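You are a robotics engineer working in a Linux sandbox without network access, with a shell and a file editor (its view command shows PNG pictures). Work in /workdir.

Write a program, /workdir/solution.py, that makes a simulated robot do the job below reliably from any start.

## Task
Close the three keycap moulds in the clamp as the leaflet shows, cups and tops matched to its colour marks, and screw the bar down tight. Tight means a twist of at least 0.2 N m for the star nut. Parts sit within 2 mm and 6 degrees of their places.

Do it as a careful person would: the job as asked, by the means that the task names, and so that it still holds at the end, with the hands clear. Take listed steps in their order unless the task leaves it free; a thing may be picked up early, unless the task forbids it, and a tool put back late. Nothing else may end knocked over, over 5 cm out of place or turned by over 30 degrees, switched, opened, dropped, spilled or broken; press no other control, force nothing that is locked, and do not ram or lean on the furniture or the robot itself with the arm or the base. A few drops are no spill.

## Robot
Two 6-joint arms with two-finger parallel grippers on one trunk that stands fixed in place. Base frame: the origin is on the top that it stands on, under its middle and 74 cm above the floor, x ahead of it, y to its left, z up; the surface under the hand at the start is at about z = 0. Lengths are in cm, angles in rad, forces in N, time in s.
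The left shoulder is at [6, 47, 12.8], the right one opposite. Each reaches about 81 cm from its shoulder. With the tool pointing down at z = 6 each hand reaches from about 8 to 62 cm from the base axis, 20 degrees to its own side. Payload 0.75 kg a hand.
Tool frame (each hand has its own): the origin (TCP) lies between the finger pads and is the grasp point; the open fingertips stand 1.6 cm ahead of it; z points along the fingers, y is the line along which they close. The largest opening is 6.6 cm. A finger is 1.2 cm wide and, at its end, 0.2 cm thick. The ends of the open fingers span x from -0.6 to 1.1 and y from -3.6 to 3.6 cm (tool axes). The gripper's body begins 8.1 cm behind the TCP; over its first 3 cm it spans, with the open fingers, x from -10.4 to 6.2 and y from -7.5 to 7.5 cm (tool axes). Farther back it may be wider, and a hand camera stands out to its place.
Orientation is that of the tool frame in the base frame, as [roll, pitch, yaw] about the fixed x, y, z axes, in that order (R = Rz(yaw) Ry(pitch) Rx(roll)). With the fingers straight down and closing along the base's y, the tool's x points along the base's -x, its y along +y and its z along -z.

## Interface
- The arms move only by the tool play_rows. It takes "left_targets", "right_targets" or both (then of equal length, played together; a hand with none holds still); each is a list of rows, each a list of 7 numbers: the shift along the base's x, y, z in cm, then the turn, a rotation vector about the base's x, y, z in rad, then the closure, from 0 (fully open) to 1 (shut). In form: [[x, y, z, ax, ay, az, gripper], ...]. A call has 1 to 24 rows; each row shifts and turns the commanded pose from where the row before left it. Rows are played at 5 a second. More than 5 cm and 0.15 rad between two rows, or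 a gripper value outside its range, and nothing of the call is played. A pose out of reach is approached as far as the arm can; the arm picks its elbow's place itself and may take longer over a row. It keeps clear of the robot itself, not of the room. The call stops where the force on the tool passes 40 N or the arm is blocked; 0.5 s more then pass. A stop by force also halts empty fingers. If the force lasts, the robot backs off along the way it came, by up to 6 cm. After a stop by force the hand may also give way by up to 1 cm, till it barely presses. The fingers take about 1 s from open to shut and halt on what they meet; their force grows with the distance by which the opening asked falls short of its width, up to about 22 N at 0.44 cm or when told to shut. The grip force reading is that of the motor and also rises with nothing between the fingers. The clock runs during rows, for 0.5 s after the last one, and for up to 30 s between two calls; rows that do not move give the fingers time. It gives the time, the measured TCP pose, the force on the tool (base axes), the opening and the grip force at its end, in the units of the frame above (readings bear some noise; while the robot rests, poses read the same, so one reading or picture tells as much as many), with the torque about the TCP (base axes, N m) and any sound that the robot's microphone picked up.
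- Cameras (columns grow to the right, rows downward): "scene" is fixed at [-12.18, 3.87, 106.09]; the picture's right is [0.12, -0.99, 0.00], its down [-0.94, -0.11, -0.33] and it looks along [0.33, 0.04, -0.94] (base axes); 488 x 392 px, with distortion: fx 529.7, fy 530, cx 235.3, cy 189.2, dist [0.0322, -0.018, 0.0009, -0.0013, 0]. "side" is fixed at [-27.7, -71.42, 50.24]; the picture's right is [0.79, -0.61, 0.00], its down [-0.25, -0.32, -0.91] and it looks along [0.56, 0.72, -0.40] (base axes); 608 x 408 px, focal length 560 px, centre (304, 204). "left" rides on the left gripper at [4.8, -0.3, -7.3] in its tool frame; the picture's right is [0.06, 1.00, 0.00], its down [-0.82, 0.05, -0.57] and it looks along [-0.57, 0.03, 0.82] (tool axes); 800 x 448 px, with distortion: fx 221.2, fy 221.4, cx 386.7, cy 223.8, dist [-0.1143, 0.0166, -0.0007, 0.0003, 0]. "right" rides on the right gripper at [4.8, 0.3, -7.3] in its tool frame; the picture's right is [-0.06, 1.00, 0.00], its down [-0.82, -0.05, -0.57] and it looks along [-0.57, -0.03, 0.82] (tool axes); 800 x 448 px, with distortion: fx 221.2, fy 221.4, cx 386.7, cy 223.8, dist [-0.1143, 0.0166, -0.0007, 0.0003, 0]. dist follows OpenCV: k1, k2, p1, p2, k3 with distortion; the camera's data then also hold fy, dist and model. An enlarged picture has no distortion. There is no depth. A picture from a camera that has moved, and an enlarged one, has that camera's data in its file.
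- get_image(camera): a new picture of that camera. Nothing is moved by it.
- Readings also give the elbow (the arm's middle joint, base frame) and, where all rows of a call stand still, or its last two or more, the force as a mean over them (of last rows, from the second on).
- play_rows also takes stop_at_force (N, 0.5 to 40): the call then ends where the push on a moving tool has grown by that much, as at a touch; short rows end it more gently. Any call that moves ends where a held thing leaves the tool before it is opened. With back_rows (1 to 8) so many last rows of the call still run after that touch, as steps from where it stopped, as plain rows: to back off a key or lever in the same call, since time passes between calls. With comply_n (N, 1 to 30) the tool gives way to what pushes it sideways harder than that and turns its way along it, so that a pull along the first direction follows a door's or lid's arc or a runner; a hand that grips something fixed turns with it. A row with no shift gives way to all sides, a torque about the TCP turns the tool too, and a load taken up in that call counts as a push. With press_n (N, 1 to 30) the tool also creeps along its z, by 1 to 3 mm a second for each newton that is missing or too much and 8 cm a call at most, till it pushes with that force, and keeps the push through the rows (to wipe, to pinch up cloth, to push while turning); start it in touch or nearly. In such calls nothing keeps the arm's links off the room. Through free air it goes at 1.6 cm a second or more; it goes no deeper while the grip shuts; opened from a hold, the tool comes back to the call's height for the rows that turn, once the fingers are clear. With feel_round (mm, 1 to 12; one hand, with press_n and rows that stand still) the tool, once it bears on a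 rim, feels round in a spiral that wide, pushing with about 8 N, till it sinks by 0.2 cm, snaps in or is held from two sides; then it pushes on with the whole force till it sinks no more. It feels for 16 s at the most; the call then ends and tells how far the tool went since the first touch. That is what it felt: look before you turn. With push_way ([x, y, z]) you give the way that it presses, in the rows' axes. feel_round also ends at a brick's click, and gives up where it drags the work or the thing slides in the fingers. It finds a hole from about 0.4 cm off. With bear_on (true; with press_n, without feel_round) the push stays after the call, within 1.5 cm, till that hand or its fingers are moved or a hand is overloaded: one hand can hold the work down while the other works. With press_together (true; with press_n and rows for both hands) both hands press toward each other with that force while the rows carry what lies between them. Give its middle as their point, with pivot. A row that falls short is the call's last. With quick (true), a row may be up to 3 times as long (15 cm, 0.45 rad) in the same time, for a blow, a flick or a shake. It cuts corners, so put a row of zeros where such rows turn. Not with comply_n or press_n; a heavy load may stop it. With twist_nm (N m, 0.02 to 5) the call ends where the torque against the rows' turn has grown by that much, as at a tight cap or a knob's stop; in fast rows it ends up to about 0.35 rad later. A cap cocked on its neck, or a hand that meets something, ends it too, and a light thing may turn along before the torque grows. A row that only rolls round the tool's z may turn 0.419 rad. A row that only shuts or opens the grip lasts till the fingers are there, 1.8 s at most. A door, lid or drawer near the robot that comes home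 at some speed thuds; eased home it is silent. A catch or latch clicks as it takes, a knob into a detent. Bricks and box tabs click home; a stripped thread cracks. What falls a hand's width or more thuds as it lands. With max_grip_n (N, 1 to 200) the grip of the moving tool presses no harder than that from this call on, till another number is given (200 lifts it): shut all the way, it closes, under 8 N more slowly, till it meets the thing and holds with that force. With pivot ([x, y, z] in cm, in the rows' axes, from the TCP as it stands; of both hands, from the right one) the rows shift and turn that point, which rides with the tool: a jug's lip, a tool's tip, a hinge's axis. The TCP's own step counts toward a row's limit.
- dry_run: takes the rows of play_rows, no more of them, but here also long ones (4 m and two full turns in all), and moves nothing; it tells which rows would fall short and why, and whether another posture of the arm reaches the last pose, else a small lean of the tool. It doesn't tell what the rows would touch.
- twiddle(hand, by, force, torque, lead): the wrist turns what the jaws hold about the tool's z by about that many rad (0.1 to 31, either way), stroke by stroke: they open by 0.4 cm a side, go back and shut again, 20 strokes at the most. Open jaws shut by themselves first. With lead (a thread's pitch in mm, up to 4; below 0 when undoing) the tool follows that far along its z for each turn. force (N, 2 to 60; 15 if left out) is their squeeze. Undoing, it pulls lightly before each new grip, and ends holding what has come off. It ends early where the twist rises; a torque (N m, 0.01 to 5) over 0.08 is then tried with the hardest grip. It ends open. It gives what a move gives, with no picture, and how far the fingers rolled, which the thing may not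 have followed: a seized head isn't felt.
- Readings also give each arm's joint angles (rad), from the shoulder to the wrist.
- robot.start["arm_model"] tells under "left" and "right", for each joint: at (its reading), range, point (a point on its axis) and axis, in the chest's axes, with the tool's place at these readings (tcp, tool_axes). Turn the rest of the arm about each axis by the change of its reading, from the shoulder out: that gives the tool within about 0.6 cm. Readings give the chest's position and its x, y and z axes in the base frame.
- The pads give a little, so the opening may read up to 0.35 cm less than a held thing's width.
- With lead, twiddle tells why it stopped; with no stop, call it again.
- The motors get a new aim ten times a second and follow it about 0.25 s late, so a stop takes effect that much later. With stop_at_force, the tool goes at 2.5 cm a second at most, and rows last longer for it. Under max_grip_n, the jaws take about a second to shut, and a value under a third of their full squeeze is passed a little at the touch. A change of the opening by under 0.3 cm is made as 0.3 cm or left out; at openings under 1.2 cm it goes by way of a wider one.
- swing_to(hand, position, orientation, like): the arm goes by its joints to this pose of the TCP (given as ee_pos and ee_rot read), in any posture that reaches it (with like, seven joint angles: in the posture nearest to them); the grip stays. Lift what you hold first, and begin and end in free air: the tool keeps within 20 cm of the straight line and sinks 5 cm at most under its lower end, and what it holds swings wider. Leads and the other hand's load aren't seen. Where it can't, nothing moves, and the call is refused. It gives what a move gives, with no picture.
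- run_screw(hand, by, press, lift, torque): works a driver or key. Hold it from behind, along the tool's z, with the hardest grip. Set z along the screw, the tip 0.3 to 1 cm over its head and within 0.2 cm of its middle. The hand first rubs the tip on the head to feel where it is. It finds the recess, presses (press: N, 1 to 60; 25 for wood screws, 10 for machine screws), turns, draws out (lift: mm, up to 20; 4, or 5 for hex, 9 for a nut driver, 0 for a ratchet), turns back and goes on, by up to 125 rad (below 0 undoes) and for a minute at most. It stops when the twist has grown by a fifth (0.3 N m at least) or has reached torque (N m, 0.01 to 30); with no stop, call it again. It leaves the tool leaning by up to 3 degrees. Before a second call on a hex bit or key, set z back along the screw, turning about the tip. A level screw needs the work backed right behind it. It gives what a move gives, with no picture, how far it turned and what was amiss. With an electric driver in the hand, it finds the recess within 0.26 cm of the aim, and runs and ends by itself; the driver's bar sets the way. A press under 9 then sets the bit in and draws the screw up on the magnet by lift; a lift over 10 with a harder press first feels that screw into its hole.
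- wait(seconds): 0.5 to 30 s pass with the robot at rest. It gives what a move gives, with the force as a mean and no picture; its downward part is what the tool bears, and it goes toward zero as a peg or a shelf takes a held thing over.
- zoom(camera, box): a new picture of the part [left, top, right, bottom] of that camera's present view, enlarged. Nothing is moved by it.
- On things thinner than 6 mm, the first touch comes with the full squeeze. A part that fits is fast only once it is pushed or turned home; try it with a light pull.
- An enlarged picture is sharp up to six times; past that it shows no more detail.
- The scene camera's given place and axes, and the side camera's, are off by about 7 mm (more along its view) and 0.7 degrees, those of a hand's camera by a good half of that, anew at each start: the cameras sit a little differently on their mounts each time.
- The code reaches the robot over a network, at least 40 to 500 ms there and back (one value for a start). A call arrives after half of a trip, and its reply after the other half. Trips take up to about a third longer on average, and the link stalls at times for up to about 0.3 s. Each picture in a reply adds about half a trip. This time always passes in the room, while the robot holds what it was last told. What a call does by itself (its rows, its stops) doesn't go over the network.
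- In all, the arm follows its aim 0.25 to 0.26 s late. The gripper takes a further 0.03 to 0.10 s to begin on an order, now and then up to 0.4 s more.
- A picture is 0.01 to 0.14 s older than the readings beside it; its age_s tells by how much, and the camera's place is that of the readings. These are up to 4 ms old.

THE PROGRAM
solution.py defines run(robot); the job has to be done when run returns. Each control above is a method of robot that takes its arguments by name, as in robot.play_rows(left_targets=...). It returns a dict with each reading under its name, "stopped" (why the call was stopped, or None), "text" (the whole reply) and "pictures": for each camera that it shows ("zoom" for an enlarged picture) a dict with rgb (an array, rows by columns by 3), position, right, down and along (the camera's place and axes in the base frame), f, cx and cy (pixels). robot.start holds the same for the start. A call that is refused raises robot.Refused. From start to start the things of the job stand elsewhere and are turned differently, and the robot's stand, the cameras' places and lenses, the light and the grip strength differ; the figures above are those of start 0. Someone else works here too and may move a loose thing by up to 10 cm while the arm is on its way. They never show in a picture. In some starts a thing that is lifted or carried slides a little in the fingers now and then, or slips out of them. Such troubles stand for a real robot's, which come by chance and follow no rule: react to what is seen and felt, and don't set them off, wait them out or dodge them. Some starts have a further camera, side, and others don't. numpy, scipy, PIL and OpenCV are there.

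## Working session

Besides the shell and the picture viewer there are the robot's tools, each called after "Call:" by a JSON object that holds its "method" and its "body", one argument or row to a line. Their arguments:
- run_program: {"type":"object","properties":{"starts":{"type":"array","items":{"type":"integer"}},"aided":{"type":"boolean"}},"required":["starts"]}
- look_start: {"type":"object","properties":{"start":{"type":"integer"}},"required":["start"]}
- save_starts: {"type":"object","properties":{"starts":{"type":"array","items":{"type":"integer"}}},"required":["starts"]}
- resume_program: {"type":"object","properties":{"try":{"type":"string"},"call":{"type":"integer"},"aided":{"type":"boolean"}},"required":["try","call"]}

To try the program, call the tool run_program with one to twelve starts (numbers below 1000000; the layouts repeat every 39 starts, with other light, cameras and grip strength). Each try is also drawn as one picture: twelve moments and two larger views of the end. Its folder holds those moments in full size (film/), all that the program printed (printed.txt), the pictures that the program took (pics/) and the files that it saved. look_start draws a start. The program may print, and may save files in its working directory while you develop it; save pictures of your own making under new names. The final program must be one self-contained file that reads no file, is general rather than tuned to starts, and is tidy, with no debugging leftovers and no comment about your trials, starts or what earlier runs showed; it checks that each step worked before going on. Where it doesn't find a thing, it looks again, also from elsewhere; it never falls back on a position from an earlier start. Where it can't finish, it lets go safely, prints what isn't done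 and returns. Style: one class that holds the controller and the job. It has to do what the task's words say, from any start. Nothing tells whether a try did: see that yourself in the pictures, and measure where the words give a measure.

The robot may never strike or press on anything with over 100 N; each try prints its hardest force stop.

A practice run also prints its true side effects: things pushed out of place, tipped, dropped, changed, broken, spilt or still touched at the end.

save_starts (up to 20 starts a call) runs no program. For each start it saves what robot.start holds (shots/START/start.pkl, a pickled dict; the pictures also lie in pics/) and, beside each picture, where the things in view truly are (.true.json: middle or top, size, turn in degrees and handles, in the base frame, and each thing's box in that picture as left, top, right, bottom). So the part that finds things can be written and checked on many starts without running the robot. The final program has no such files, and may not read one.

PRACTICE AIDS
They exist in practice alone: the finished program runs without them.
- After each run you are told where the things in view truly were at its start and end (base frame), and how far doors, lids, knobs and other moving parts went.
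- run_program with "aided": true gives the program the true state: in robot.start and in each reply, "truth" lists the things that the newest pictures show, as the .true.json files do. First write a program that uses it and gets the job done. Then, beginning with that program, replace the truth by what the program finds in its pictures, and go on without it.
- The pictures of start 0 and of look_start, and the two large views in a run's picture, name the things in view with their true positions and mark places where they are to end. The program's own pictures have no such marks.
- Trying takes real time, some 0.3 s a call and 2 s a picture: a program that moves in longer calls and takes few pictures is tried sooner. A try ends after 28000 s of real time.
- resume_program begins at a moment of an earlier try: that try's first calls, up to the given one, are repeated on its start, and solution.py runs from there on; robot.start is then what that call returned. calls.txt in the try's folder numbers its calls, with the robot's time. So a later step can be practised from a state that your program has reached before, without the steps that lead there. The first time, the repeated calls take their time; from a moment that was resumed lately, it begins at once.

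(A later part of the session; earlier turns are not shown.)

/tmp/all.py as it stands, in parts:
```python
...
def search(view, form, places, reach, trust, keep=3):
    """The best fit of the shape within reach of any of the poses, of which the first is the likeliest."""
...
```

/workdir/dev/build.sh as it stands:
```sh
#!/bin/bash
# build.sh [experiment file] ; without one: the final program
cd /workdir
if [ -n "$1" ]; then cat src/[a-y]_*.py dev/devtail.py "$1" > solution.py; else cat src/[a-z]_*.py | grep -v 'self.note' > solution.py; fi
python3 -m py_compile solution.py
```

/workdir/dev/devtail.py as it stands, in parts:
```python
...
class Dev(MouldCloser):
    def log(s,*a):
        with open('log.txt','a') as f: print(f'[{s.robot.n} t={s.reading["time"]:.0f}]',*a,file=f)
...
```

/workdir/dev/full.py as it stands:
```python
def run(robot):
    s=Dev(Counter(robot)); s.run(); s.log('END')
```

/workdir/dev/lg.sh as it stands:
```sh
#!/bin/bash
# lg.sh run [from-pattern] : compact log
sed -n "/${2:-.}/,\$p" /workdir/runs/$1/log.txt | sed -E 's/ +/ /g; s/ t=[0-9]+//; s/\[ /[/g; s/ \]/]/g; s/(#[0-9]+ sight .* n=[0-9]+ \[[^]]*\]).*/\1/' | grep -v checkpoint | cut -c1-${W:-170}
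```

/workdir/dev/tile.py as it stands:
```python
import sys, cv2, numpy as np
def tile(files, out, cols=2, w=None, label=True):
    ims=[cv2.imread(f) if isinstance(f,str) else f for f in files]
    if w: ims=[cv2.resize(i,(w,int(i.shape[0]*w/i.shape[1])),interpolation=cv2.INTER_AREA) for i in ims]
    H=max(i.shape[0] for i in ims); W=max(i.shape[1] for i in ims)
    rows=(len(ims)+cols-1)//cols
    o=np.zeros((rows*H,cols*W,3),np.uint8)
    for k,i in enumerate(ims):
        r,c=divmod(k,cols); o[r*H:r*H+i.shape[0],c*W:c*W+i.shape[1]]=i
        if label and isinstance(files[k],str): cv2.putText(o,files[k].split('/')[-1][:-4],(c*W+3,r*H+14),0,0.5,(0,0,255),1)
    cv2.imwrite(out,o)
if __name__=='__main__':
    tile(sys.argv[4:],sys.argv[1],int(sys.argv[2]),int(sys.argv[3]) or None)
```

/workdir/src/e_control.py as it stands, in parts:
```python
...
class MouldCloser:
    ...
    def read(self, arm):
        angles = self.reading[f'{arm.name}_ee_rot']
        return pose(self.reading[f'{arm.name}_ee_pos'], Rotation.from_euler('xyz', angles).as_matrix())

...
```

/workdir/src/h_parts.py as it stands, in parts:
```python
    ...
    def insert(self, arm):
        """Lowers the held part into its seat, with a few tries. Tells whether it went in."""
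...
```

```bash
cd /workdir && cat > dev/tries.py <<'EOF'
import re,sys
for d in sys.argv[1:]:
    out=[];cur=None;low=0
    for l in open(d+'/log.txt'):
        m=re.search(r'PLAN (\w+)',l)
        if m and cur is None: cur=[m[1],0]
        if 'hovering' in l: cur[1]+=1
        m=re.search(r'sight clamp .* q=([\d.]+)',l)
        if m and cur and float(m[1])<0.6 and cur[0]!='nut': low+=1
        if 'SEATED' in l: out.append(cur); cur=None
    print(d.split('/')[-1],''.join(str(min(n,9)) for _,n in out),'lowq',low,'strokes',open(d+'/log.txt').read().count('STROKE'))
EOF
python3 dev/tries.py runs/059_* runs/060_* runs/062_* | column -c 200; O=runs/062_start100/ov; python3 dev/tile.py /tmp/a.png 2 800 $O/102_* $O/103_*jpg $O/105_*jpg $O/104_*jpg $O/168*jpg $O/169*jpg;  dev/lg.sh 062_start100 | awk -F'[][]' '$2>=453 && $2<=572' | grep -E "lower|hovering|on clamp" | cut -c1-110
```

```text
[454] hovering 0 [0. 0.3 -16.6 -0.1 0. 0.2] [-0.8 -1.3 1.5 0.07 -0.01 0.06] 2.1
[455] lower [-0.9 0.4 -12.2 -0.1 0.2 0.1] [0.7 -0.7 2.2 0.05 0.08 -0.03]
[456] lower [-1.1 0.7 -10.8 -0. 0.2 0.1] [0.2 -0.2 5.1 0.08 0.08 -0.04]
[457] lower [-0.9 0.7 -9.2 0.1 0.4 0.1] [0. 0.9 6. 0.14 0.01 -0.09]
[458] lower [-1. 1.3 -8.2 0.2 0.4 0.1] [-0.4 0.9 8.2 0.19 0.09 -0.11]
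[459] lower [-1.2 1.4 -7.5 0.3 0.4 0.2] [1.1 -0.4 8.9 0.18 0.12 -0.08]
[460] lower [-1.2 1.5 -7.1 0.4 0.4 0.1] [0.7 -1. 11.2 0.28 0.14 -0.1]
[473] hovering 1 [0.5 -0.3 -16.3 0. -0.2 0.2] [1.3 -2.5 -1.9 0.1 -0.01 0.04] 2.3
[474] lower [-0.4 0.5 -12.6 0.2 0.2 -0.3] [0.5 -0.8 2.1 0.06 0.05 -0.04]
[475] lower [-0.3 0.4 -10.3 -0. 0. -0.3] [0.3 0.5 4.3 0.15 0. 0.03]
[476] lower [-0.3 0.7 -8.3 0.2 0.2 0.2] [-0.8 -0.5 5. 0.12 0.02 0.07]
[477] lower [-0.3 0.8 -7.2 0.4 0.2 0.1] [0.9 -0.1 7.3 0.16 0.06 -0.08]
[478] lower [-0.2 1. -5.8 0.6 0.2 0.1] [0.7 -1.1 11.8 0.21 0.16 -0.07]
[491] hovering 2 [-0.5 0.3 -15.6 0.2 0. -0.1] [3.9 -8.1 -1. 0.09 0.02 0.07] 2.7
[492] lower [0. -0.1 -11.1 0.1 0.1 0.] [0.6 -1.4 1.8 0.04 -0.02 0.02]
[493] lower [-0.1 0.1 -9.4 0.1 0.1 0.] [-0.7 -0.5 4.2 0.11 0.07 0.06]
[494] lower [-0.5 0.2 -8. 0.2 0.1 0.] [-0.1 1.2 7.3 0.14 0.06 0.05]
[495] lower [-0.3 0.7 -6.9 0.3 0.2 0.] [-0.8 3.6 10. 0.05 0.09 -0.04]
[506] hovering 3 [0.5 -0.4 -17.5 0.2 -0. -0.] [2.7 -5.8 -1.2 0.02 0. 0.01] 2.1
[507] lower [0.4 0.3 -13.4 0.5 0.2 -0.1] [0. 0.2 1.9 0.08 0.06 0.09]
[508] lower [0.8 -1.1 -10.4 0.2 0.1 -0.1] [-2.4 4.6 2.8 -0.14 -0.05 0.05]
[509] lower [0.6 -0.4 -8.9 0. -0. -0.1] [-3.9 7.1 3.4 -0.02 0.03 0.06]
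[510] lower [0.2 -0.3 -7.7 0.1 -0. -0.2] [-3.3 4.5 7.4 0.09 0.02 0.09]
[511] lower [-0.2 0.2 -7.2 0.2 -0. -0.2] [-2.1 2.9 10.1 0.17 0.06 0.09]
[519] lower [1.5 -2.1 -8.7 -0.4 -0.2 -0.3] [-1.6 6.1 0.5 0.11 0. 0.07]
[520] lower [1.2 -1.1 -7. -0.3 -0.2 -0.2] [-2. 5.2 1.1 0.09 0.02 0.05]
[521] lower [-0.3 0.2 -4.9 -0.1 0. 0.] [-0.9 1.1 1.2 -0.02 -0.06 0.04]
[522] lower [0. 0.2 -0.6 -0.3 -0.1 0.] [-1.1 0.3 1. 0.06 -0.02 0.11]
[523] lower [-0.1 0.4 -0.5 -0.3 -0.1 0.] [0.6 -0.6 9.5 0.4 -0.09 0.09]
[558] hovering 0 [0.5 0.1 -15.6 0. -0. -0.2] [-0.3 0.1 -4.8 -0.07 -0.03 -0.09] 0.4
[559] lower [-0.3 1.7 -11.2 0.4 0.2 -0.1] [-0.3 -1.2 2.5 0.07 0. 0.09]
[560] lower [-0.7 1.8 -10.4 0.5 0. -0.1] [0.3 -1.2 3.1 0.09 0.01 0.05]
[561] lower [-0.1 0.5 -8.1 0.4 0. -0.1] [0.8 -1. 2.2 0.02 0.03 0.08]
[562] lower [0.2 -0.2 -5.3 0.5 0. -0.1] [0.6 -2.3 2. 0.07 0.05 0.08]
[563] lower [-0.3 -0.8 -2.1 0. 0.1 0.2] [-2.5 2.2 3.2 -0.08 0.01 -0.03]
[564] lower [-0.2 0. 1.4 -0.1 0. 0.2] [-0.6 -0.2 2.6 0.09 -0.05 -0.03]
[565] lower [-0.1 -0.1 2. -0. -0.1 0.2] [-1.1 0.9 3.4 0.06 -0.03 -0.02]
[566] lower [-0.1 0.1 2.4 -0. -0.1 0.2] [-0.7 1.3 4.5 0.09 -0.04 0.03]
[567] lower [-0.3 0.2 2.7 -0. -0.1 0.2] [-0.5 -0.3 4. 0.12 -0.01 -0.02]
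[572] #136 on clamp top [24.34 4.6 2.95 0.58 0.38 -84.88] q=0.85 n=247 [0.21 0.16 0.29 0.41 0.92 0.34] REL [-0bash: column: command not found
Exception ignored on flushing sys.stdout:
BrokenPipeError: [Errno 32] Broken pipe
```

View /tmp/a.png

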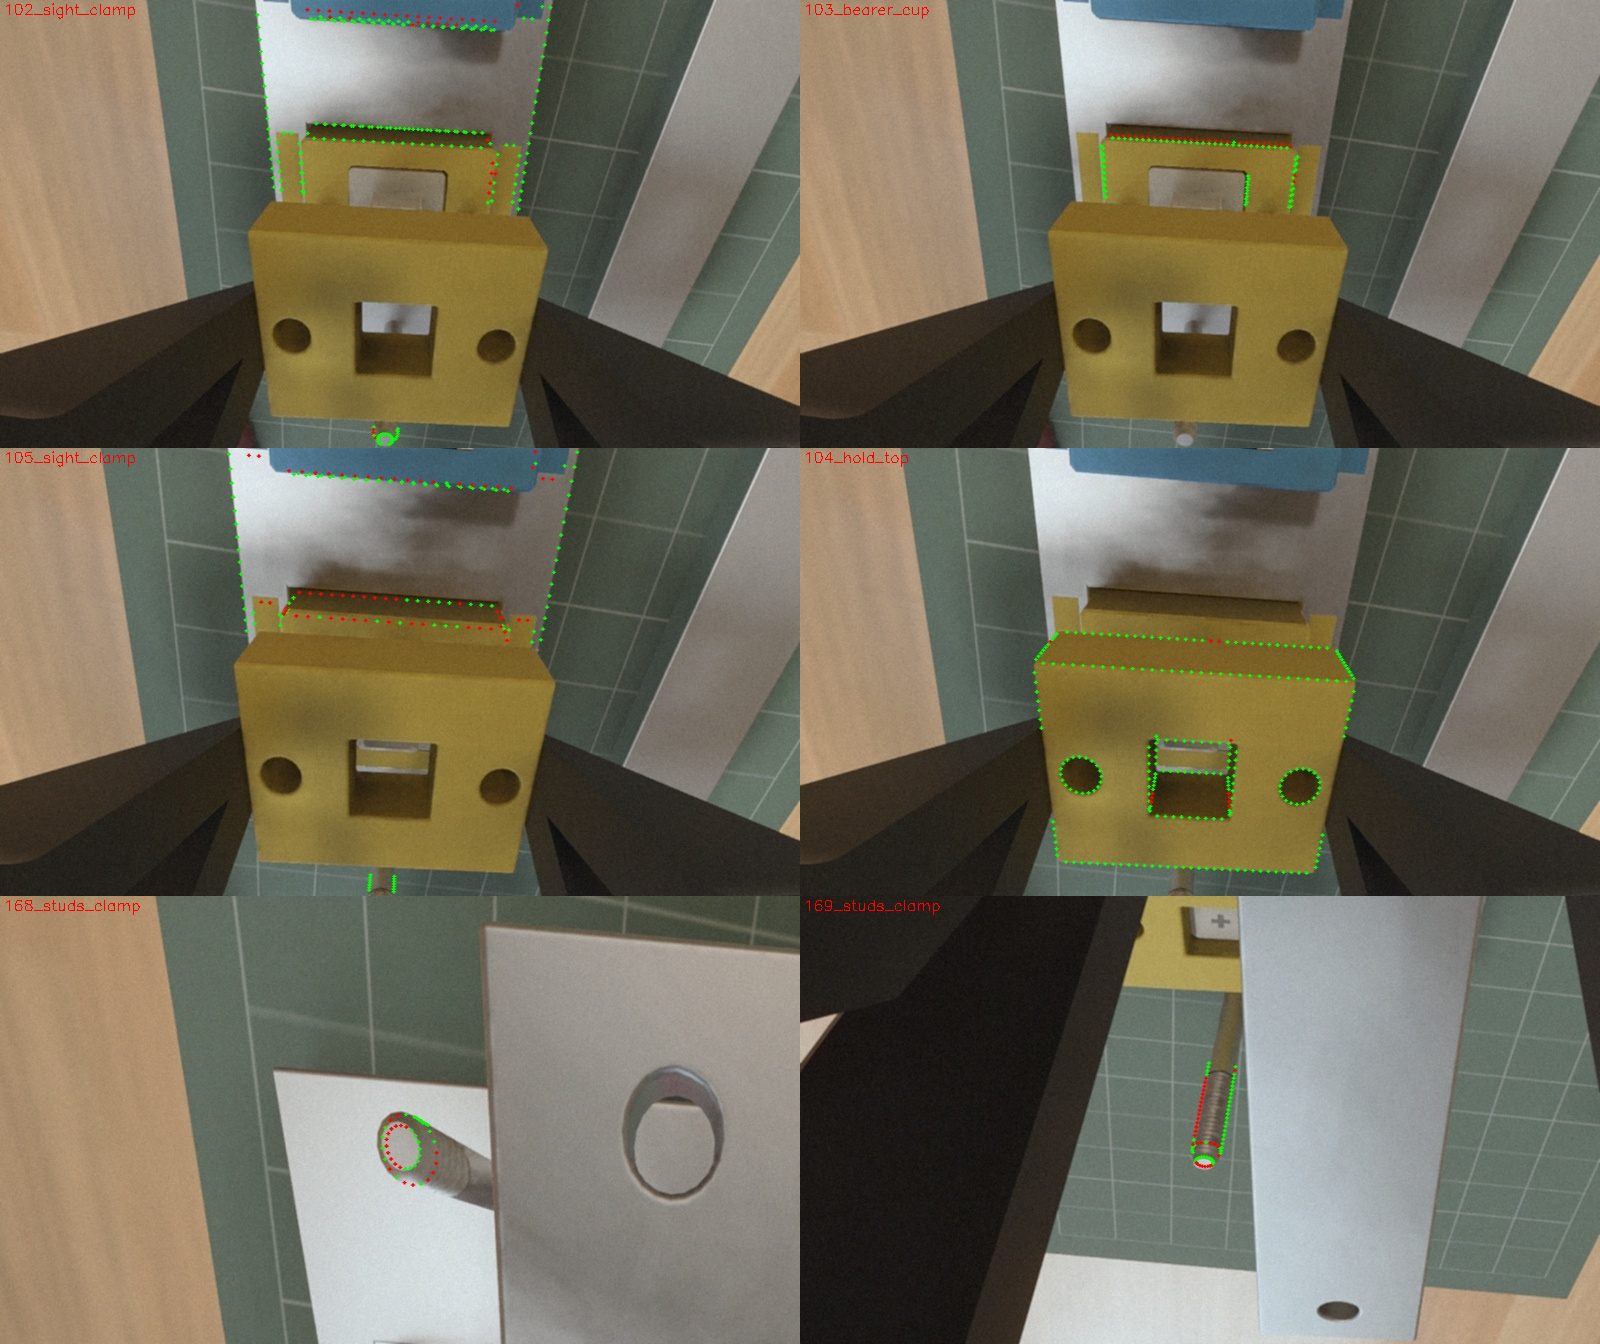

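```bash
cd /workdir && python3 dev/tries.py runs/059_* runs/060_* runs/062_* | paste - - ; grep -h calibrated runs/062_start100/log.txt; grep anchor runs/062_start100/log.txt
```

```text
059_start114 111111111112 lowq 0 strokes 8	059_start65 1111 lowq 0 strokes 0
059_start66 111112111111 lowq 0 strokes 12	059_start67 111111211111 lowq 0 strokes 10
059_start68 11111 lowq 1 strokes 0	059_start69 111111111111 lowq 0 strokes 10
059_start70 111111111121 lowq 0 strokes 8	059_start71 111111111111 lowq 0 strokes 9
059_start73 111111411111 lowq 0 strokes 11	059_start74 111111211111 lowq 0 strokes 11
059_start76 1111 lowq 0 strokes 0	059_start99 111111211 lowq 1 strokes 0
060_start104 111111111111 lowq 0 strokes 9	060_start107 111111111121 lowq 0 strokes 12
060_start115 111111111211 lowq 0 strokes 11	060_start138 111111111221 lowq 0 strokes 11
060_start77 111111112411 lowq 0 strokes 9	060_start78 111111111111 lowq 0 strokes 9
060_start79 111111121311 lowq 0 strokes 10	060_start80 111111111111 lowq 0 strokes 8
060_start81 111111112111 lowq 0 strokes 10	060_start82 111111111111 lowq 0 strokes 6
060_start83 111112111111 lowq 0 strokes 11	060_start84 111111111111 lowq 0 strokes 10
062_start100 1311115115 lowq 4 strokes 0	062_start101 111111111111 lowq 0 strokes 9
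062_start102 111111111111 lowq 0 strokes 9	062_start103 111111111111 lowq 0 strokes 10
062_start105 111111111111 lowq 0 strokes 10	062_start106 111111211111 lowq 0 strokes 11
062_start128 111111111111 lowq 0 strokes 11	062_start89 111111111111 lowq 0 strokes 10
062_start95 111111111111 lowq 0 strokes 10	062_start96 114111111312 lowq 0 strokes 12
062_start97 111111111111 lowq 0 strokes 12	062_start98 111111111111 lowq 0 strokes 12
[4 t=5] calibrated 0.9550349475073614
[8 t=12] calibrated 0.985136044427912
[19 t=28] anchor left [ 0.172 -0.745  0.   ] [ 0.     0.     0.12  -0.077 -0.004  0.012]
[26 t=43] anchor right [ 0.045 -0.942  0.   ] [ 0.     0.     0.059 -0.012 -0.01  -0.002]
```

```bash
cd /workdir && dev/build.sh && cp solution.py final_v2.py && dev/build.sh dev/full.py && df -h . | tail -1
```

```text
/dev/vda        252G   17G   65G  21% /
```

Call:
{"method": "run_program", "body": {
  "starts": [108,109,110,111,112,113,117,118,119,120,121,122]
}}

```text
start 108: the program ran to its end; ended at 1540 s after 1231 calls; force stops 0; side effects: none; picture: runs/064_start108/film.png
truly, at the start (base frame, cm): mould clamp middle [25.7, 0.6, 3.5], turned -87.0 degrees; mould cup middle [6.7, 7.4, 1.4], turned 63.0 degrees; mould cup middle [24.5, 17.4, 1.4], turned -81.0 degrees; mould cup middle [31.6, 38.3, 1.4], turned -25.0 degrees; stem core middle [14.7, 21.5, 1.2], turned -24.0 degrees; stem core middle [11.3, -13.6, 1.2], turned 32.0 degrees; stem core middle [33.2, -27.0, 1.2], turned -133.0 degrees; mould top middle [44.7, -2.3, 0.8], turned -86.0 degrees; mould top middle [52.1, -9.2, 0.8], turned -134.0 degrees; mould top middle [27.2, -15.5, 0.8], turned 84.0 degrees; pressure bar middle [33.2, 3.1, 0.5], turned -88.0 degrees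; star nut middle [20.4, 30.5, 0.7], turned 162.0 degrees; star nut middle [45.3, -26.9, 0.7], turned 136.0 degrees; mould leaflet middle [48.0, 25.3, 13.3], turned -95.0 degrees
truly, at the end (base frame, cm): mould clamp middle [24.4, 1.2, 3.5], turned -87.0 degrees; mould cup middle [24.5, 1.1, 2.2], turned -87.0 degrees; mould cup middle [24.7, -4.8, 2.2], turned 93.0 degrees; mould cup middle [24.2, 7.1, 2.2], turned -87.0 degrees; stem core middle [24.1, 7.1, 3.1], turned 3.0 degrees; stem core middle [24.5, 1.1, 3.1], turned 93.0 degrees; stem core middle [24.8, -4.9, 3.1], turned -87.0 degrees; mould top middle [24.7, -4.9, 3.8], turned 93.0 degrees; mould top middle [24.1, 7.1, 3.8], turned -87.0 degrees; mould top middle [24.4, 1.1, 3.8], turned 93.0 degrees; pressure bar middle [24.5, 1.1, 5.1], turned -87.0 degrees; star nut middle [24.0, 11.4, 6.2], turned 153.0 degrees; star nut middle [24.9, -9.0, 6.2], turned 154.0 degrees; pad switch middle [24.6, 54.9, 0.8], turned -92.0 degrees; pad switch middle [19.8, 54.9, 0.8], turned -86.0 degrees; pad switch middle [24.6, 59.7, 0.8], turned -84.0 degrees
The moulds are closed and both nuts are tight.

start 109: the program ran to its end; ended at 1494 s after 1181 calls; force stops 0; side effects: none; picture: runs/064_start109/film.png
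truly, at the start (base frame, cm): mould clamp middle [24.7, -3.3, 3.5], turned -89.0 degrees; mould cup middle [15.9, 14.8, 1.4], turned -105.0 degrees; mould cup middle [28.6, 16.5, 1.4], turned -12.0 degrees; mould cup middle [28.1, 26.2, 1.4], turned -102.0 degrees; stem core middle [15.6, -12.1, 1.2], turned -127.0 degrees; stem core middle [13.0, -1.6, 1.2], turned 82.0 degrees; stem core middle [36.6, -26.2, 1.2], turned -47.0 degrees; mould top middle [10.0, 5.4, 0.8], turned 134.0 degrees; mould top middle [24.0, -22.2, 0.8], turned -171.0 degrees; mould top middle [42.9, -7.4, 0.8], turned -141.0 degrees; pressure bar middle [33.2, -1.8, 0.5], turned -82.0 degrees; star nut middle [12.2, 25.5, 0.7], turned 172.0 degrees; star nut middle [29.9, -27.5, 0.7], turned 68.0 degrees; mould leaflet middle [49.2, 20.3, 13.3], turned -89.0 degrees
truly, at the end (base frame, cm): mould clamp middle [23.8, -3.0, 3.5], turned -91.0 degrees; mould cup middle [23.8, -3.0, 2.2], turned -91.0 degrees; mould cup middle [23.7, -9.0, 2.2], turned 89.0 degrees; mould cup middle [23.9, 2.9, 2.2], turned -91.0 degrees; stem core middle [23.7, -8.9, 3.1], turned -91.0 degrees; stem core middle [23.9, 3.0, 3.1], turned -1.0 degrees; stem core middle [23.8, -3.0, 3.1], turned -1.0 degrees; mould top middle [23.7, -8.9, 3.8], turned 89.0 degrees; mould top middle [23.9, 3.0, 3.8], turned 89.0 degrees; mould top middle [23.8, -3.0, 3.8], turned -91.0 degrees; pressure bar middle [23.8, -2.9, 5.1], turned -91.0 degrees; star nut middle [24.1, 7.2, 6.2], turned 97.0 degrees; star nut middle [23.6, -13.2, 6.3], turned 19.0 degrees; pad switch middle [19.8, 54.7, 0.8], turned -91.0 degrees; pad switch middle [24.6, 54.7, 0.8], turned -84.0 degrees; pad switch middle [19.8, 59.5, 0.8],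 turned -96.0 degrees
Trying again: the cup is not where it was.
The moulds are closed and both nuts are tight.

start 110: the program ran to its end; ended at 1557 s after 1047 calls; force stops 0; side effects: none; picture: runs/064_start110/film.png
truly, at the start (base frame, cm): mould clamp middle [26.0, 3.1, 3.5], turned -89.0 degrees; mould cup middle [34.5, 31.3, 1.4], turned 37.0 degrees; mould cup middle [35.2, 15.8, 1.4], turned -4.0 degrees; mould cup middle [27.0, 40.3, 1.4], turned -139.0 degrees; stem core middle [7.3, 7.3, 1.2], turned -77.0 degrees; stem core middle [15.9, 30.6, 1.2], turned 116.0 degrees; stem core middle [14.6, -9.1, 1.2], turned -83.0 degrees; mould top middle [46.4, -16.9, 0.8], turned 2.0 degrees; mould top middle [25.6, -29.1, 0.8], turned -18.0 degrees; mould top middle [7.0, -10.4, 0.8], turned 133.0 degrees; pressure bar middle [33.2, -1.6, 0.5], turned -89.0 degrees; star nut middle [13.5, 1.7, 0.7], turned -107.0 degrees; star nut middle [39.2, -9.2, 0.7], turned -71.0 degrees; mould leaflet middle [50.4, 25.3, 13.3], turned -90.0 degrees; volume knob middle [34.2, 50.1, 0.8], turned -90.0 degrees; pad keycap middle [29.4, 50.1, 0.6], turned -88.0 degrees
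truly, at the end (base frame, cm): mould clamp middle [25.4, 3.1, 3.5], turned -91.0 degrees; mould cup middle [25.5, 3.2, 2.2], turned 89.0 degrees; mould cup middle [25.4, -2.8, 2.2], turned -91.0 degrees; mould cup middle [25.6, 9.2, 2.2], turned 89.0 degrees; stem core middle [25.5, 3.2, 3.1], turned 89.0 degrees; stem core middle [25.4, -2.8, 3.1], turned -91.0 degrees; mould top middle [25.4, -2.8, 3.8], turned 89.0 degrees; mould top middle [25.6, 9.1, 3.8], turned 89.0 degrees; mould top middle [25.5, 3.1, 3.8], turned -91.0 degrees; pressure bar middle [25.5, 3.1, 5.1], turned -91.0 degrees; star nut middle [25.6, 13.3, 6.2], turned -151.0 degrees; star nut middle [25.3, -7.1, 6.2], turned -49.0 degrees; pad switch middle [24.6, 54.9, 0.8], turned -92.0 degrees; pad switch middle [19.8, 54.9, 0.8], turned -86.0 degrees; pad switch middle [24.6, 59.7, 0.8], turned -84.0 degrees; pad switch middle [19.8, 59.7, 0.8], turned -91.0 degrees
The moulds are closed and both nuts are tight.

start 111: the program ran to its end; ended at 1730 s after 1253 calls; force stops 0; side effects: none; picture: runs/064_start111/film.png
truly, at the start (base frame, cm): mould clamp middle [20.3, -19.9, 3.5], turned 164.0 degrees; mould cup middle [12.8, 14.0, 1.4], turned -86.0 degrees; mould cup middle [18.2, 30.3, 1.4], turned -3.0 degrees; mould cup middle [33.2, 21.8, 1.4], turned -48.0 degrees; stem core middle [27.9, -8.4, 1.2], turned -166.0 degrees; stem core middle [17.2, -36.6, 1.2], turned 25.0 degrees; stem core middle [39.7, -26.5, 1.2], turned -126.0 degrees; mould top middle [44.8, -6.7, 0.8], turned 96.0 degrees; mould top middle [20.6, 6.5, 0.8], turned 99.0 degrees; mould top middle [47.8, -23.7, 0.8], turned -82.0 degrees; pressure bar middle [33.5, 0.0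, 0.5], turned -90.0 degrees; star nut middle [21.8, -8.8, 0.7], turned 22.0 degrees; star nut middle [28.7, 2.3, 0.7], turned 84.0 degrees; mould leaflet middle [49.1, 19.3, 13.3], turned -90.0 degrees; green t-shirt middle [69.6, -30.0, 0.2], its own corners (two of the hem, then the upper outer ends) [[87.9, -16.5, 0.2], [87.8, -43.4, 0.5], [60.9, -50.9, 0.3], [60.9, -9.1, 0.3]], the middle of its top edge [53.6, -30.0, 0.2], 100% lying open
truly, at the end (base frame, cm): mould clamp middle [20.1, -20.4, 3.5], turned 165.0 degrees; mould cup middle [20.1, -20.3, 2.2], turned -15.0 degrees; mould cup middle [14.3, -18.7, 2.2], turned -15.0 degrees; mould cup middle [25.8, -21.9, 2.2], turned -15.0 degrees; stem core middle [25.9, -21.9, 3.1], turned 75.0 degrees; stem core middle [14.3, -18.7, 3.1], turned -15.0 degrees; stem core middle [20.1, -20.3, 3.1], turned 165.0 degrees; mould top middle [14.3, -18.8, 3.8], turned 165.0 degrees; mould top middle [25.9, -21.9, 3.8], turned 165.0 degrees; mould top middle [20.1, -20.3, 3.8], turned 165.0 degrees; pressure bar middle [20.2, -20.3, 5.1], turned 165.0 degrees; star nut middle [10.3, -17.7, 6.3], turned -53.0 degrees; star nut middle [29.9, -23.1, 6.2], turned -85.0 degrees; pad switch middle [19.8, 54.7, 0.8], turned -91.0 degrees; pad switch middle [24.6, 54.7, 0.8], turned -84.0 degrees; pad switch middle [19.8, 59.5, 0.8], turned -96.0 degrees
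The moulds are closed and both nuts are tight.

start 112: the program ran to its end; ended at 1494 s after 1139 calls; force stops 0; side effects: none; picture: runs/064_start112/film.png
truly, at the start (base frame, cm): mould clamp middle [26.3, 10.5, 3.5], turned -91.0 degrees; mould cup middle [41.0, 0.3, 1.4], turned 129.0 degrees; mould cup middle [15.7, 15.3, 1.4], turned -64.0 degrees; mould cup middle [5.0, 23.0, 1.4], turned 123.0 degrees; stem core middle [24.1, 27.9, 1.2], turned -180.0 degrees; stem core middle [18.2, 2.3, 1.2], turned -57.0 degrees; stem core middle [37.7, -12.1, 1.2], turned -72.0 degrees; mould top middle [20.5, -10.7, 0.8], turned -25.0 degrees; mould top middle [12.1, -11.7, 0.8], turned -116.0 degrees; mould top middle [47.2, -14.8, 0.8], turned 44.0 degrees; pressure bar middle [34.2, 7.8, 0.5], turned -90.0 degrees; star nut middle [26.6, 35.3, 0.7], turned 140.0 degrees; star nut middle [30.0, -18.5, 0.7], turned -143.0 degrees; mould leaflet middle [48.6, 28.9, 13.3], turned -91.0 degrees
truly, at the end (base frame, cm): mould clamp middle [25.3, 10.8, 3.5], turned -92.0 degrees; mould cup middle [25.3, 10.9, 2.2], turned 88.0 degrees; mould cup middle [25.1, 4.8, 2.2], turned -92.0 degrees; mould cup middle [25.6, 16.9, 2.2], turned 88.0 degrees; stem core middle [25.4, 10.8, 3.1], turned 178.0 degrees; stem core middle [25.6, 16.8, 3.1], turned -92.0 degrees; stem core middle [25.2, 4.8, 3.1], turned 178.0 degrees; mould top middle [25.1, 4.8, 3.8], turned 88.0 degrees; mould top middle [25.6, 16.8, 3.8], turned 88.0 degrees; mould top middle [25.4, 10.8, 3.8], turned -92.0 degrees; pressure bar middle [25.4, 10.7, 5.1], turned 88.0 degrees; star nut middle [25.7, 21.0, 6.2], turned -34.0 degrees; star nut middle [24.9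, 0.6, 6.2], turned 33.0 degrees; pad switch middle [19.8, 55.1, 0.8], turned -94.0 degrees; pad switch middle [24.6, 59.9, 0.8], turned -92.0 degrees; pad switch middle [19.8, 59.9, 0.8], turned -86.0 degrees
The moulds are closed and both nuts are tight.

start 113: the program ran to its end; ended at 1439 s after 1164 calls; force stops 0; side effects: none; picture: runs/064_start113/film.png
truly, at the start (base frame, cm): mould clamp middle [22.0, -14.0, 3.5], turned -90.0 degrees; mould cup middle [27.1, 2.7, 1.4], turned -94.0 degrees; mould cup middle [11.9, -6.9, 1.4], turned -36.0 degrees; mould cup middle [16.7, 21.2, 1.4], turned 100.0 degrees; stem core middle [30.0, -12.3, 1.2], turned 67.0 degrees; stem core middle [38.4, -13.3, 1.2], turned 17.0 degrees; stem core middle [13.2, 14.3, 1.2], turned -129.0 degrees; mould top middle [22.3, -37.7, 0.8], turned 77.0 degrees; mould top middle [29.5, -30.5, 0.8], turned -14.0 degrees; mould top middle [3.9, -14.3, 0.8], turned -104.0 degrees; pressure bar middle [42.0, -37.5, 0.5], turned 91.0 degrees; star nut middle [24.3, 12.8, 0.7], turned 24.0 degrees; star nut middle [29.4, -22.6, 0.7], turned -166.0 degrees; mould leaflet middle [48.4, 15.1, 13.3], turned -92.0 degrees; volume knob middle [34.2, 35.1, 0.8], turned -90.0 degrees; pad keycap middle [29.4, 35.1, 0.6], turned -88.0 degrees
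truly, at the end (base frame, cm): mould clamp middle [21.0, -14.2, 3.5], turned -88.0 degrees; mould cup middle [21.0, -14.2, 2.2], turned 92.0 degrees; mould cup middle [21.2, -20.2, 2.2], turned 92.0 degrees; mould cup middle [20.8, -8.2, 2.2], turned 92.0 degrees; stem core middle [21.0, -14.2, 3.1], turned 92.0 degrees; stem core middle [21.3, -20.2, 3.1], turned -178.0 degrees; stem core middle [20.8, -8.2, 3.1], turned -178.0 degrees; mould top middle [21.3, -20.2, 3.8], turned 92.0 degrees; mould top middle [20.8, -8.2, 3.8], turned -88.0 degrees; mould top middle [21.0, -14.2, 3.8], turned 92.0 degrees; pressure bar middle [21.0, -14.3, 5.1], turned 92.0 degrees; star nut middle [20.6, -4.0, 6.2], turned -175.0 degrees; star nut middle [21.4, -24.4, 6.2], turned 179.0 degrees; thumb nut middle [19.8, 59.0, 0.5], turned -90.0 degrees; pad switch middle [24.6, 49.5, 0.8], turned -89.0 degrees; pad switch middle [19.8, 49.5, 0.8], turned -96.0 degrees
The moulds are closed and both nuts are tight.

start 117: the program ran to its end; ended at 1670 s after 1146 calls; force stops 0; side effects: none; picture: runs/064_start117/film.png
truly, at the start (base frame, cm): mould clamp middle [22.4, 1.2, 3.5], turned -83.0 degrees; mould cup middle [14.8, 19.9, 1.4], turned 65.0 degrees; mould cup middle [25.2, 21.3, 1.4], turned 45.0 degrees; mould cup middle [30.6, 34.8, 1.4], turned 29.0 degrees; stem core middle [8.3, -0.5, 1.2], turned 116.0 degrees; stem core middle [6.0, 11.1, 1.2], turned 49.0 degrees; stem core middle [13.5, -16.3, 1.2], turned 112.0 degrees; mould top middle [13.9, -25.1, 0.8], turned -84.0 degrees; mould top middle [39.2, -17.3, 0.8], turned -39.0 degrees; mould top middle [23.4, -16.9, 0.8], turned -98.0 degrees; pressure bar middle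 [32.6, 6.7, 0.5], turned -92.0 degrees; star nut middle [12.1, 8.0, 0.7], turned 99.0 degrees; star nut middle [43.6, -30.4, 0.7], turned -6.0 degrees; mould leaflet middle [47.8, 20.0, 13.3], turned -94.0 degrees; volume knob middle [34.2, 45.1, 0.8], turned -90.0 degrees; pad keycap middle [29.4, 45.1, 0.6], turned -88.0 degrees
truly, at the end (base frame, cm): mould clamp middle [20.9, 1.8, 3.5], turned -87.0 degrees; mould cup middle [21.0, 1.8, 2.2], turned 93.0 degrees; mould cup middle [21.2, -4.2, 2.2], turned 93.0 degrees; mould cup middle [20.6, 7.7, 2.2], turned 93.0 degrees; stem core middle [21.2, -4.3, 3.1], turned -87.0 degrees; stem core middle [21.0, 1.7, 3.1], turned 93.0 degrees; mould top middle [21.2, -4.3, 3.8], turned -87.0 degrees; mould top middle [20.6, 7.7, 3.8], turned -87.0 degrees; mould top middle [21.0, 1.7, 3.8], turned -87.0 degrees; pressure bar middle [21.0, 1.7, 5.1], turned -87.0 degrees; star nut middle [20.4, 12.0, 6.3], turned 151.0 degrees; star nut middle [21.4, -8.4, 6.2], turned 23.0 degrees; pad switch middle [19.8, 54.7, 0.8], turned -91.0 degrees; pad switch middle [24.6, 54.7, 0.8], turned -84.0 degrees; pad switch middle [19.8, 59.5, 0.8], turned -96.0 degrees; pad switch middle [24.6, 59.5, 0.8], turned -89.0 degrees
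The moulds are closed and both nuts are tight.

start 118: the program ran to its end; ended at 1646 s after 1206 calls; force stops 0; side effects: none; picture: runs/064_start118/film.png
truly, at the start (base frame, cm): mould clamp middle [25.3, 5.0, 3.5], turned 80.0 degrees; mould cup middle [28.5, 32.1, 1.4], turned -115.0 degrees; mould cup middle [22.4, 21.6, 1.4], turned -33.0 degrees; mould cup middle [5.6, 18.3, 1.4], turned 83.0 degrees; stem core middle [16.1, 5.8, 1.2], turned -175.0 degrees; stem core middle [6.9, 7.3, 1.2], turned 120.0 degrees; stem core middle [10.8, 12.3, 1.2], turned 80.0 degrees; mould top middle [48.0, -18.8, 0.8], turned -24.0 degrees; mould top middle [18.0, -20.9, 0.8], turned -163.0 degrees; mould top middle [37.3, -8.8, 0.8], turned -136.0 degrees; pressure bar middle [35.0, 14.0, 0.5], turned -97.0 degrees; star nut middle [21.2, 27.7, 0.7], turned -91.0 degrees; star nut middle [9.2, -4.2, 0.7], turned -92.0 degrees; mould leaflet middle [50.4, 32.3, 13.3], turned -90.0 degrees
truly, at the end (base frame, cm): mould clamp middle [24.4, 4.9, 3.5], turned 78.0 degrees; mould cup middle [24.4, 4.9, 2.2], turned -102.0 degrees; mould cup middle [25.6, 10.8, 2.2], turned -102.0 degrees; mould cup middle [23.1, -1.0, 2.2], turned 79.0 degrees; stem core middle [24.4, 4.8, 3.1], turned 168.0 degrees; stem core middle [25.6, 10.7, 3.1], turned -12.0 degrees; stem core middle [23.1, -1.0, 3.1], turned 79.0 degrees; mould top middle [25.6, 10.8, 3.8], turned 78.0 degrees; mould top middle [23.1, -1.0, 3.8], turned -101.0 degrees; mould top middle [24.4, 4.9, 3.8], turned -102.0 degrees; pressure bar middle [24.4, 4.8, 5.1], turned 78.0 degrees; star nut middle [26.4, 14.9, 6.3], turned -162.0 degrees; star nut middle [22.3, -5.1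, 6.2], turned -102.0 degrees; pad switch middle [19.8, 55.1, 0.8], turned -94.0 degrees; pad switch middle [24.6, 59.9, 0.8], turned -92.0 degrees; pad switch middle [19.8, 59.9, 0.8], turned -86.0 degrees
Trying again: the cup is not where it was.
The moulds are closed and both nuts are tight.

start 119: the program ran to its end; ended at 1851 s after 1193 calls; force stops 0; side effects: none; picture: runs/064_start119/film.png
truly, at the start (base frame, cm): mould clamp middle [25.0, 0.0, 3.5], turned -90.0 degrees; mould cup middle [16.7, 2.7, 1.4], turned 105.0 degrees; mould cup middle [26.9, 16.7, 1.4], turned -115.0 degrees; mould cup middle [34.5, 13.7, 1.4], turned 100.0 degrees; stem core middle [22.8, 33.4, 1.2], turned -81.0 degrees; stem core middle [28.3, -25.0, 1.2], turned -143.0 degrees; stem core middle [8.6, -12.5, 1.2], turned 39.0 degrees; mould top middle [17.4, -20.1, 0.8], turned -114.0 degrees; mould top middle [8.8, -3.4, 0.8], turned -171.0 degrees; mould top middle [17.6, 13.2, 0.8], turned 2.0 degrees; pressure bar middle [35.0, -7.0, 0.5], turned 88.0 degrees; star nut middle [31.7, 32.0, 0.7], turned 106.0 degrees; star nut middle [21.2, -26.9, 0.7], turned 98.0 degrees; mould leaflet middle [50.5, 15.6, 13.3], turned -84.0 degrees; volume knob middle [34.2, 45.1, 0.8], turned -90.0 degrees; pad keycap middle [29.4, 45.1, 0.6], turned -88.0 degrees
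truly, at the end (base frame, cm): mould clamp middle [24.3, 0.2, 3.5], turned -93.0 degrees; mould cup middle [24.3, 0.2, 2.2], turned 87.0 degrees; mould cup middle [24.0, -5.8, 2.2], turned 87.0 degrees; mould cup middle [24.5, 6.2, 2.2], turned 87.0 degrees; stem core middle [24.5, 6.2, 3.1], turned -93.0 degrees; stem core middle [24.3, 0.2, 3.1], turned -93.0 degrees; stem core middle [24.0, -5.8, 3.1], turned 87.0 degrees; mould top middle [24.0, -5.8, 3.8], turned -93.0 degrees; mould top middle [24.6, 6.2, 3.8], turned 87.0 degrees; mould top middle [24.3, 0.2, 3.8], turned -93.0 degrees; pressure bar middle [24.3, 0.1, 5.1], turned 87.0 degrees; star nut middle [24.8, 10.4, 6.2], turned 60.0 degrees; star nut middle [23.8, -10.0, 6.2], turned 116.0 degrees; pad switch middle [19.8, 54.7, 0.8], turned -91.0 degrees; pad switch middle [24.6, 54.7, 0.8], turned -84.0 degrees; pad switch middle [19.8, 59.5, 0.8], turned -96.0 degrees
Trying again: the cup is not where it was.
The moulds are closed and both nuts are tight.

start 120: the program ran to its end; ended at 1649 s after 1293 calls; force stops 0; side effects: none; picture: runs/064_start120/film.png
truly, at the start (base frame, cm): mould clamp middle [26.1, -3.3, 3.5], turned -90.0 degrees; mould cup middle [15.8, 10.2, 1.4], turned -31.0 degrees; mould cup middle [24.7, 33.3, 1.4], turned 80.0 degrees; mould cup middle [19.8, 19.4, 1.4], turned -176.0 degrees; stem core middle [7.1, -7.8, 1.2], turned -99.0 degrees; stem core middle [9.6, 11.8, 1.2], turned 26.0 degrees; stem core middle [31.9, 20.6, 1.2], turned 84.0 degrees; mould top middle [16.3, -8.8, 0.8], turned -178.0 degrees; mould top middle [43.2, -22.2, 0.8], turned -18.0 degrees; mould top middle [32.1, -19.7, 0.8], turned 21.0 degrees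; pressure bar middle [34.6, -3.6, 0.5], turned -93.0 degrees; star nut middle [31.7, 12.3, 0.7], turned 161.0 degrees; star nut middle [12.3, -18.0, 0.7], turned 162.0 degrees; mould leaflet middle [49.4, 13.6, 13.3], turned -94.0 degrees; volume knob middle [34.2, 45.1, 0.8], turned -90.0 degrees; pad keycap middle [29.4, 45.1, 0.6], turned -88.0 degrees
truly, at the end (base frame, cm): mould clamp middle [25.5, -2.8, 3.5], turned -89.0 degrees; mould cup middle [25.4, -2.9, 2.2], turned -89.0 degrees; mould cup middle [25.5, -8.8, 2.2], turned 91.0 degrees; mould cup middle [25.3, 3.1, 2.2], turned 91.0 degrees; stem core middle [25.5, -8.8, 3.1], turned 1.0 degrees; stem core middle [25.4, -2.9, 3.1], turned -89.0 degrees; mould top middle [25.5, -8.8, 3.8], turned -89.0 degrees; mould top middle [25.3, 3.1, 3.8], turned -89.0 degrees; mould top middle [25.4, -2.9, 3.8], turned 91.0 degrees; pressure bar middle [25.4, -2.8, 5.1], turned -88.0 degrees; star nut middle [25.2, 7.4, 6.2], turned 89.0 degrees; star nut middle [25.7, -13.0, 6.3], turned 47.0 degrees; pad switch middle [19.8, 54.7, 0.8], turned -91.0 degrees; pad switch middle [24.6, 54.7, 0.8], turned -84.0 degrees; pad switch middle [19.8, 59.5, 0.8], turned -96.0 degrees; pad switch middle [24.6, 59.5, 0.8], turned -89.0 degrees
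The moulds are closed and both nuts are tight.

start 121: the program ran to its end; ended at 1886 s after 1231 calls; force stops 0; side effects: none; picture: runs/064_start121/film.png
truly, at the start (base frame, cm): mould clamp middle [25.9, -0.4, 3.5], turned -93.0 degrees; mould cup middle [11.2, 5.9, 1.4], turned 109.0 degrees; mould cup middle [16.4, 23.6, 1.4], turned -130.0 degrees; mould cup middle [24.7, 30.8, 1.4], turned 21.0 degrees; stem core middle [18.3, -10.7, 1.2], turned 143.0 degrees; stem core middle [23.2, 20.6, 1.2], turned -27.0 degrees; stem core middle [17.6, 15.4, 1.2], turned -152.0 degrees; mould top middle [24.7, -39.7, 0.8], turned -123.0 degrees; mould top middle [12.7, -24.5, 0.8], turned -50.0 degrees; mould top middle [32.7, -22.4, 0.8], turned -11.0 degrees; pressure bar middle [33.9, -1.8, 0.5], turned -94.0 degrees; star nut middle [9.7, 17.2, 0.7], turned -39.0 degrees; star nut middle [20.7, -24.7, 0.7], turned -29.0 degrees; mould leaflet middle [48.2, 19.9, 13.3], turned -89.0 degrees; volume knob middle [34.2, 45.1, 0.8], turned -90.0 degrees; pad keycap middle [29.4, 45.1, 0.6], turned -88.0 degrees
truly, at the end (base frame, cm): mould clamp middle [24.9, -0.6, 3.5], turned -95.0 degrees; mould cup middle [24.9, -0.6, 2.2], turned 85.0 degrees; mould cup middle [24.4, -6.6, 2.2], turned 85.0 degrees; mould cup middle [25.4, 5.4, 2.2], turned -95.0 degrees; stem core middle [24.5, -6.5, 3.1], turned 175.0 degrees; stem core middle [25.4, 5.4, 3.1], turned -95.0 degrees; stem core middle [24.9, -0.6, 3.1], turned 175.0 degrees; mould top middle [24.5, -6.5, 3.8], turned -95.0 degrees; mould top middle [25.4, 5.4, 3.8], turned 85.0 degrees; mould top middle [24.8, -0.6, 3.8], turned 85.0 degrees; pressure bar middle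 [24.9, -0.5, 5.1], turned -95.0 degrees; star nut middle [25.8, 9.6, 6.2], turned -86.0 degrees; star nut middle [24.0, -10.7, 6.3], turned -97.0 degrees; pad switch middle [24.6, 54.7, 0.8], turned -84.0 degrees; pad switch middle [19.8, 54.7, 0.8], turned -91.0 degrees; pad switch middle [24.6, 59.5, 0.8], turned -89.0 degrees
Trying again: the top is not where it was.
The moulds are closed and both nuts are tight.

start 122: the program ran to its end; ended at 1811 s after 1560 calls; force stops 0; side effects: none; picture: runs/064_start122/film.png
truly, at the start (base frame, cm): mould clamp middle [25.0, 0.0, 3.5], turned -90.0 degrees; mould cup middle [7.6, 11.1, 1.4], turned 115.0 degrees; mould cup middle [14.6, 21.0, 1.4], turned -73.0 degrees; mould cup middle [30.4, 22.0, 1.4], turned -153.0 degrees; stem core middle [16.5, -11.2, 1.2], turned -147.0 degrees; stem core middle [21.9, 29.3, 1.2], turned -29.0 degrees; stem core middle [27.5, -15.3, 1.2], turned -119.0 degrees; mould top middle [27.7, -21.8, 0.8], turned 10.0 degrees; mould top middle [34.9, -20.3, 0.8], turned 15.0 degrees; mould top middle [13.3, -1.8, 0.8], turned 47.0 degrees; pressure bar middle [46.5, -20.0, 0.5], turned -89.0 degrees; star nut middle [13.9, 33.4, 0.7], turned -45.0 degrees; star nut middle [31.5, -5.1, 0.7], turned -177.0 degrees; mould leaflet middle [48.0, 21.0, 13.3], turned -93.0 degrees; volume knob middle [34.2, 45.1, 0.8], turned -90.0 degrees; pad keycap middle [29.4, 45.1, 0.6], turned -88.0 degrees
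truly, at the end (base frame, cm): mould clamp middle [23.7, -0.2, 3.5], turned -95.0 degrees; mould cup middle [23.7, -0.2, 2.2], turned -95.0 degrees; mould cup middle [23.2, -6.2, 2.2], turned 85.0 degrees; mould cup middle [24.2, 5.7, 2.2], turned -95.0 degrees; stem core middle [23.7, -0.2, 3.1], turned -5.0 degrees; stem core middle [24.2, 5.8, 3.1], turned 175.0 degrees; stem core middle [23.2, -6.1, 3.1], turned -95.0 degrees; mould top middle [23.2, -6.1, 3.8], turned 85.0 degrees; mould top middle [24.2, 5.8, 3.8], turned -95.0 degrees; mould top middle [23.7, -0.2, 3.8], turned 85.0 degrees; pressure bar middle [23.7, -0.1, 5.1], turned -95.0 degrees; star nut middle [24.7, 9.9, 6.2], turned -93.0 degrees; star nut middle [22.7, -10.4, 6.3], turned -10.0 degrees; pad switch middle [19.8, 54.7, 0.8], turned -91.0 degrees; pad switch middle [24.6, 54.7, 0.8], turned -84.0 degrees; pad switch middle [19.8, 59.5, 0.8], turned -96.0 degrees
Trying again: the cup is not where it was.
The moulds are closed and both nuts are tight.
```

```bash
cd /workdir && python3 dev/tries.py runs/064_* | paste - - ; python3 - <<'EOF'
import glob,sys; sys.path.insert(0,'dev')
from tile import tile
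F=[]
for s in(110,117,120): F+=sorted(glob.glob(f'runs/064_start{s}/ov/*on clamp_top.jpg'))[-3:]
tile(F,'/tmp/a.png',3,480)
EOF
dev/lg.sh 064_start122 | grep -E "STROKE" | cut -c1-150
```

```text
064_start108 111111111211 lowq 0 strokes 9	064_start109 111111111111 lowq 0 strokes 8
064_start110 111111111111 lowq 0 strokes 7	064_start111 111111111111 lowq 0 strokes 10
064_start112 111111111111 lowq 0 strokes 9	064_start113 111111111111 lowq 0 strokes 13
064_start117 111121111111 lowq 0 strokes 9	064_start118 111111111111 lowq 0 strokes 11
064_start119 111111111111 lowq 0 strokes 10	064_start120 111111311111 lowq 1 strokes 11
064_start121 111111112112 lowq 0 strokes 11	064_start122 111222111611 lowq 0 strokes 11
[1096] STROKE 10.2 5.0970874210963055 -0.05708742109630638 0.0 5.59467068246665 False False
[1151] STROKE -10.2 5.0210935023588394 0.018906497641160147 0.0 5.779549003443123 False False
[1201] STROKE -10.2 5.072534875921994 -0.032534875921993 0.0 5.6004648470317555 False False
[1251] STROKE -10.2 4.999414404952775 0.04058559504722381 0.0 5.512774281392547 False False
[1299] STROKE 10.2 5.094014327511381 -0.0540143275113818 0.0 5.494715452812525 False False
[1354] STROKE -10.2 5.065473686450668 -0.025473686450668165 0.0 5.4023782139898575 False False
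[1406] STROKE 10.2 5.025231830090089 0.0147681699099107 0.0 5.441794590117382 False False
[1454] STROKE 10.2 3.8671123229753395 0.4128876770246602 0.42 5.462239928224317 True False
[1505] STROKE -10.2 3.8407046846721724 0.27929531532782703 0.33 5.543758728226929 True False
[1529] STROKE -10.2 0.006438681832297052 0.29356131816770303 0.52 5.283624939775408 True True
[1557] STROKE 10.2 0.0009078348054752244 0.29909216519452486 0.45 5.404189847319955 True True
```

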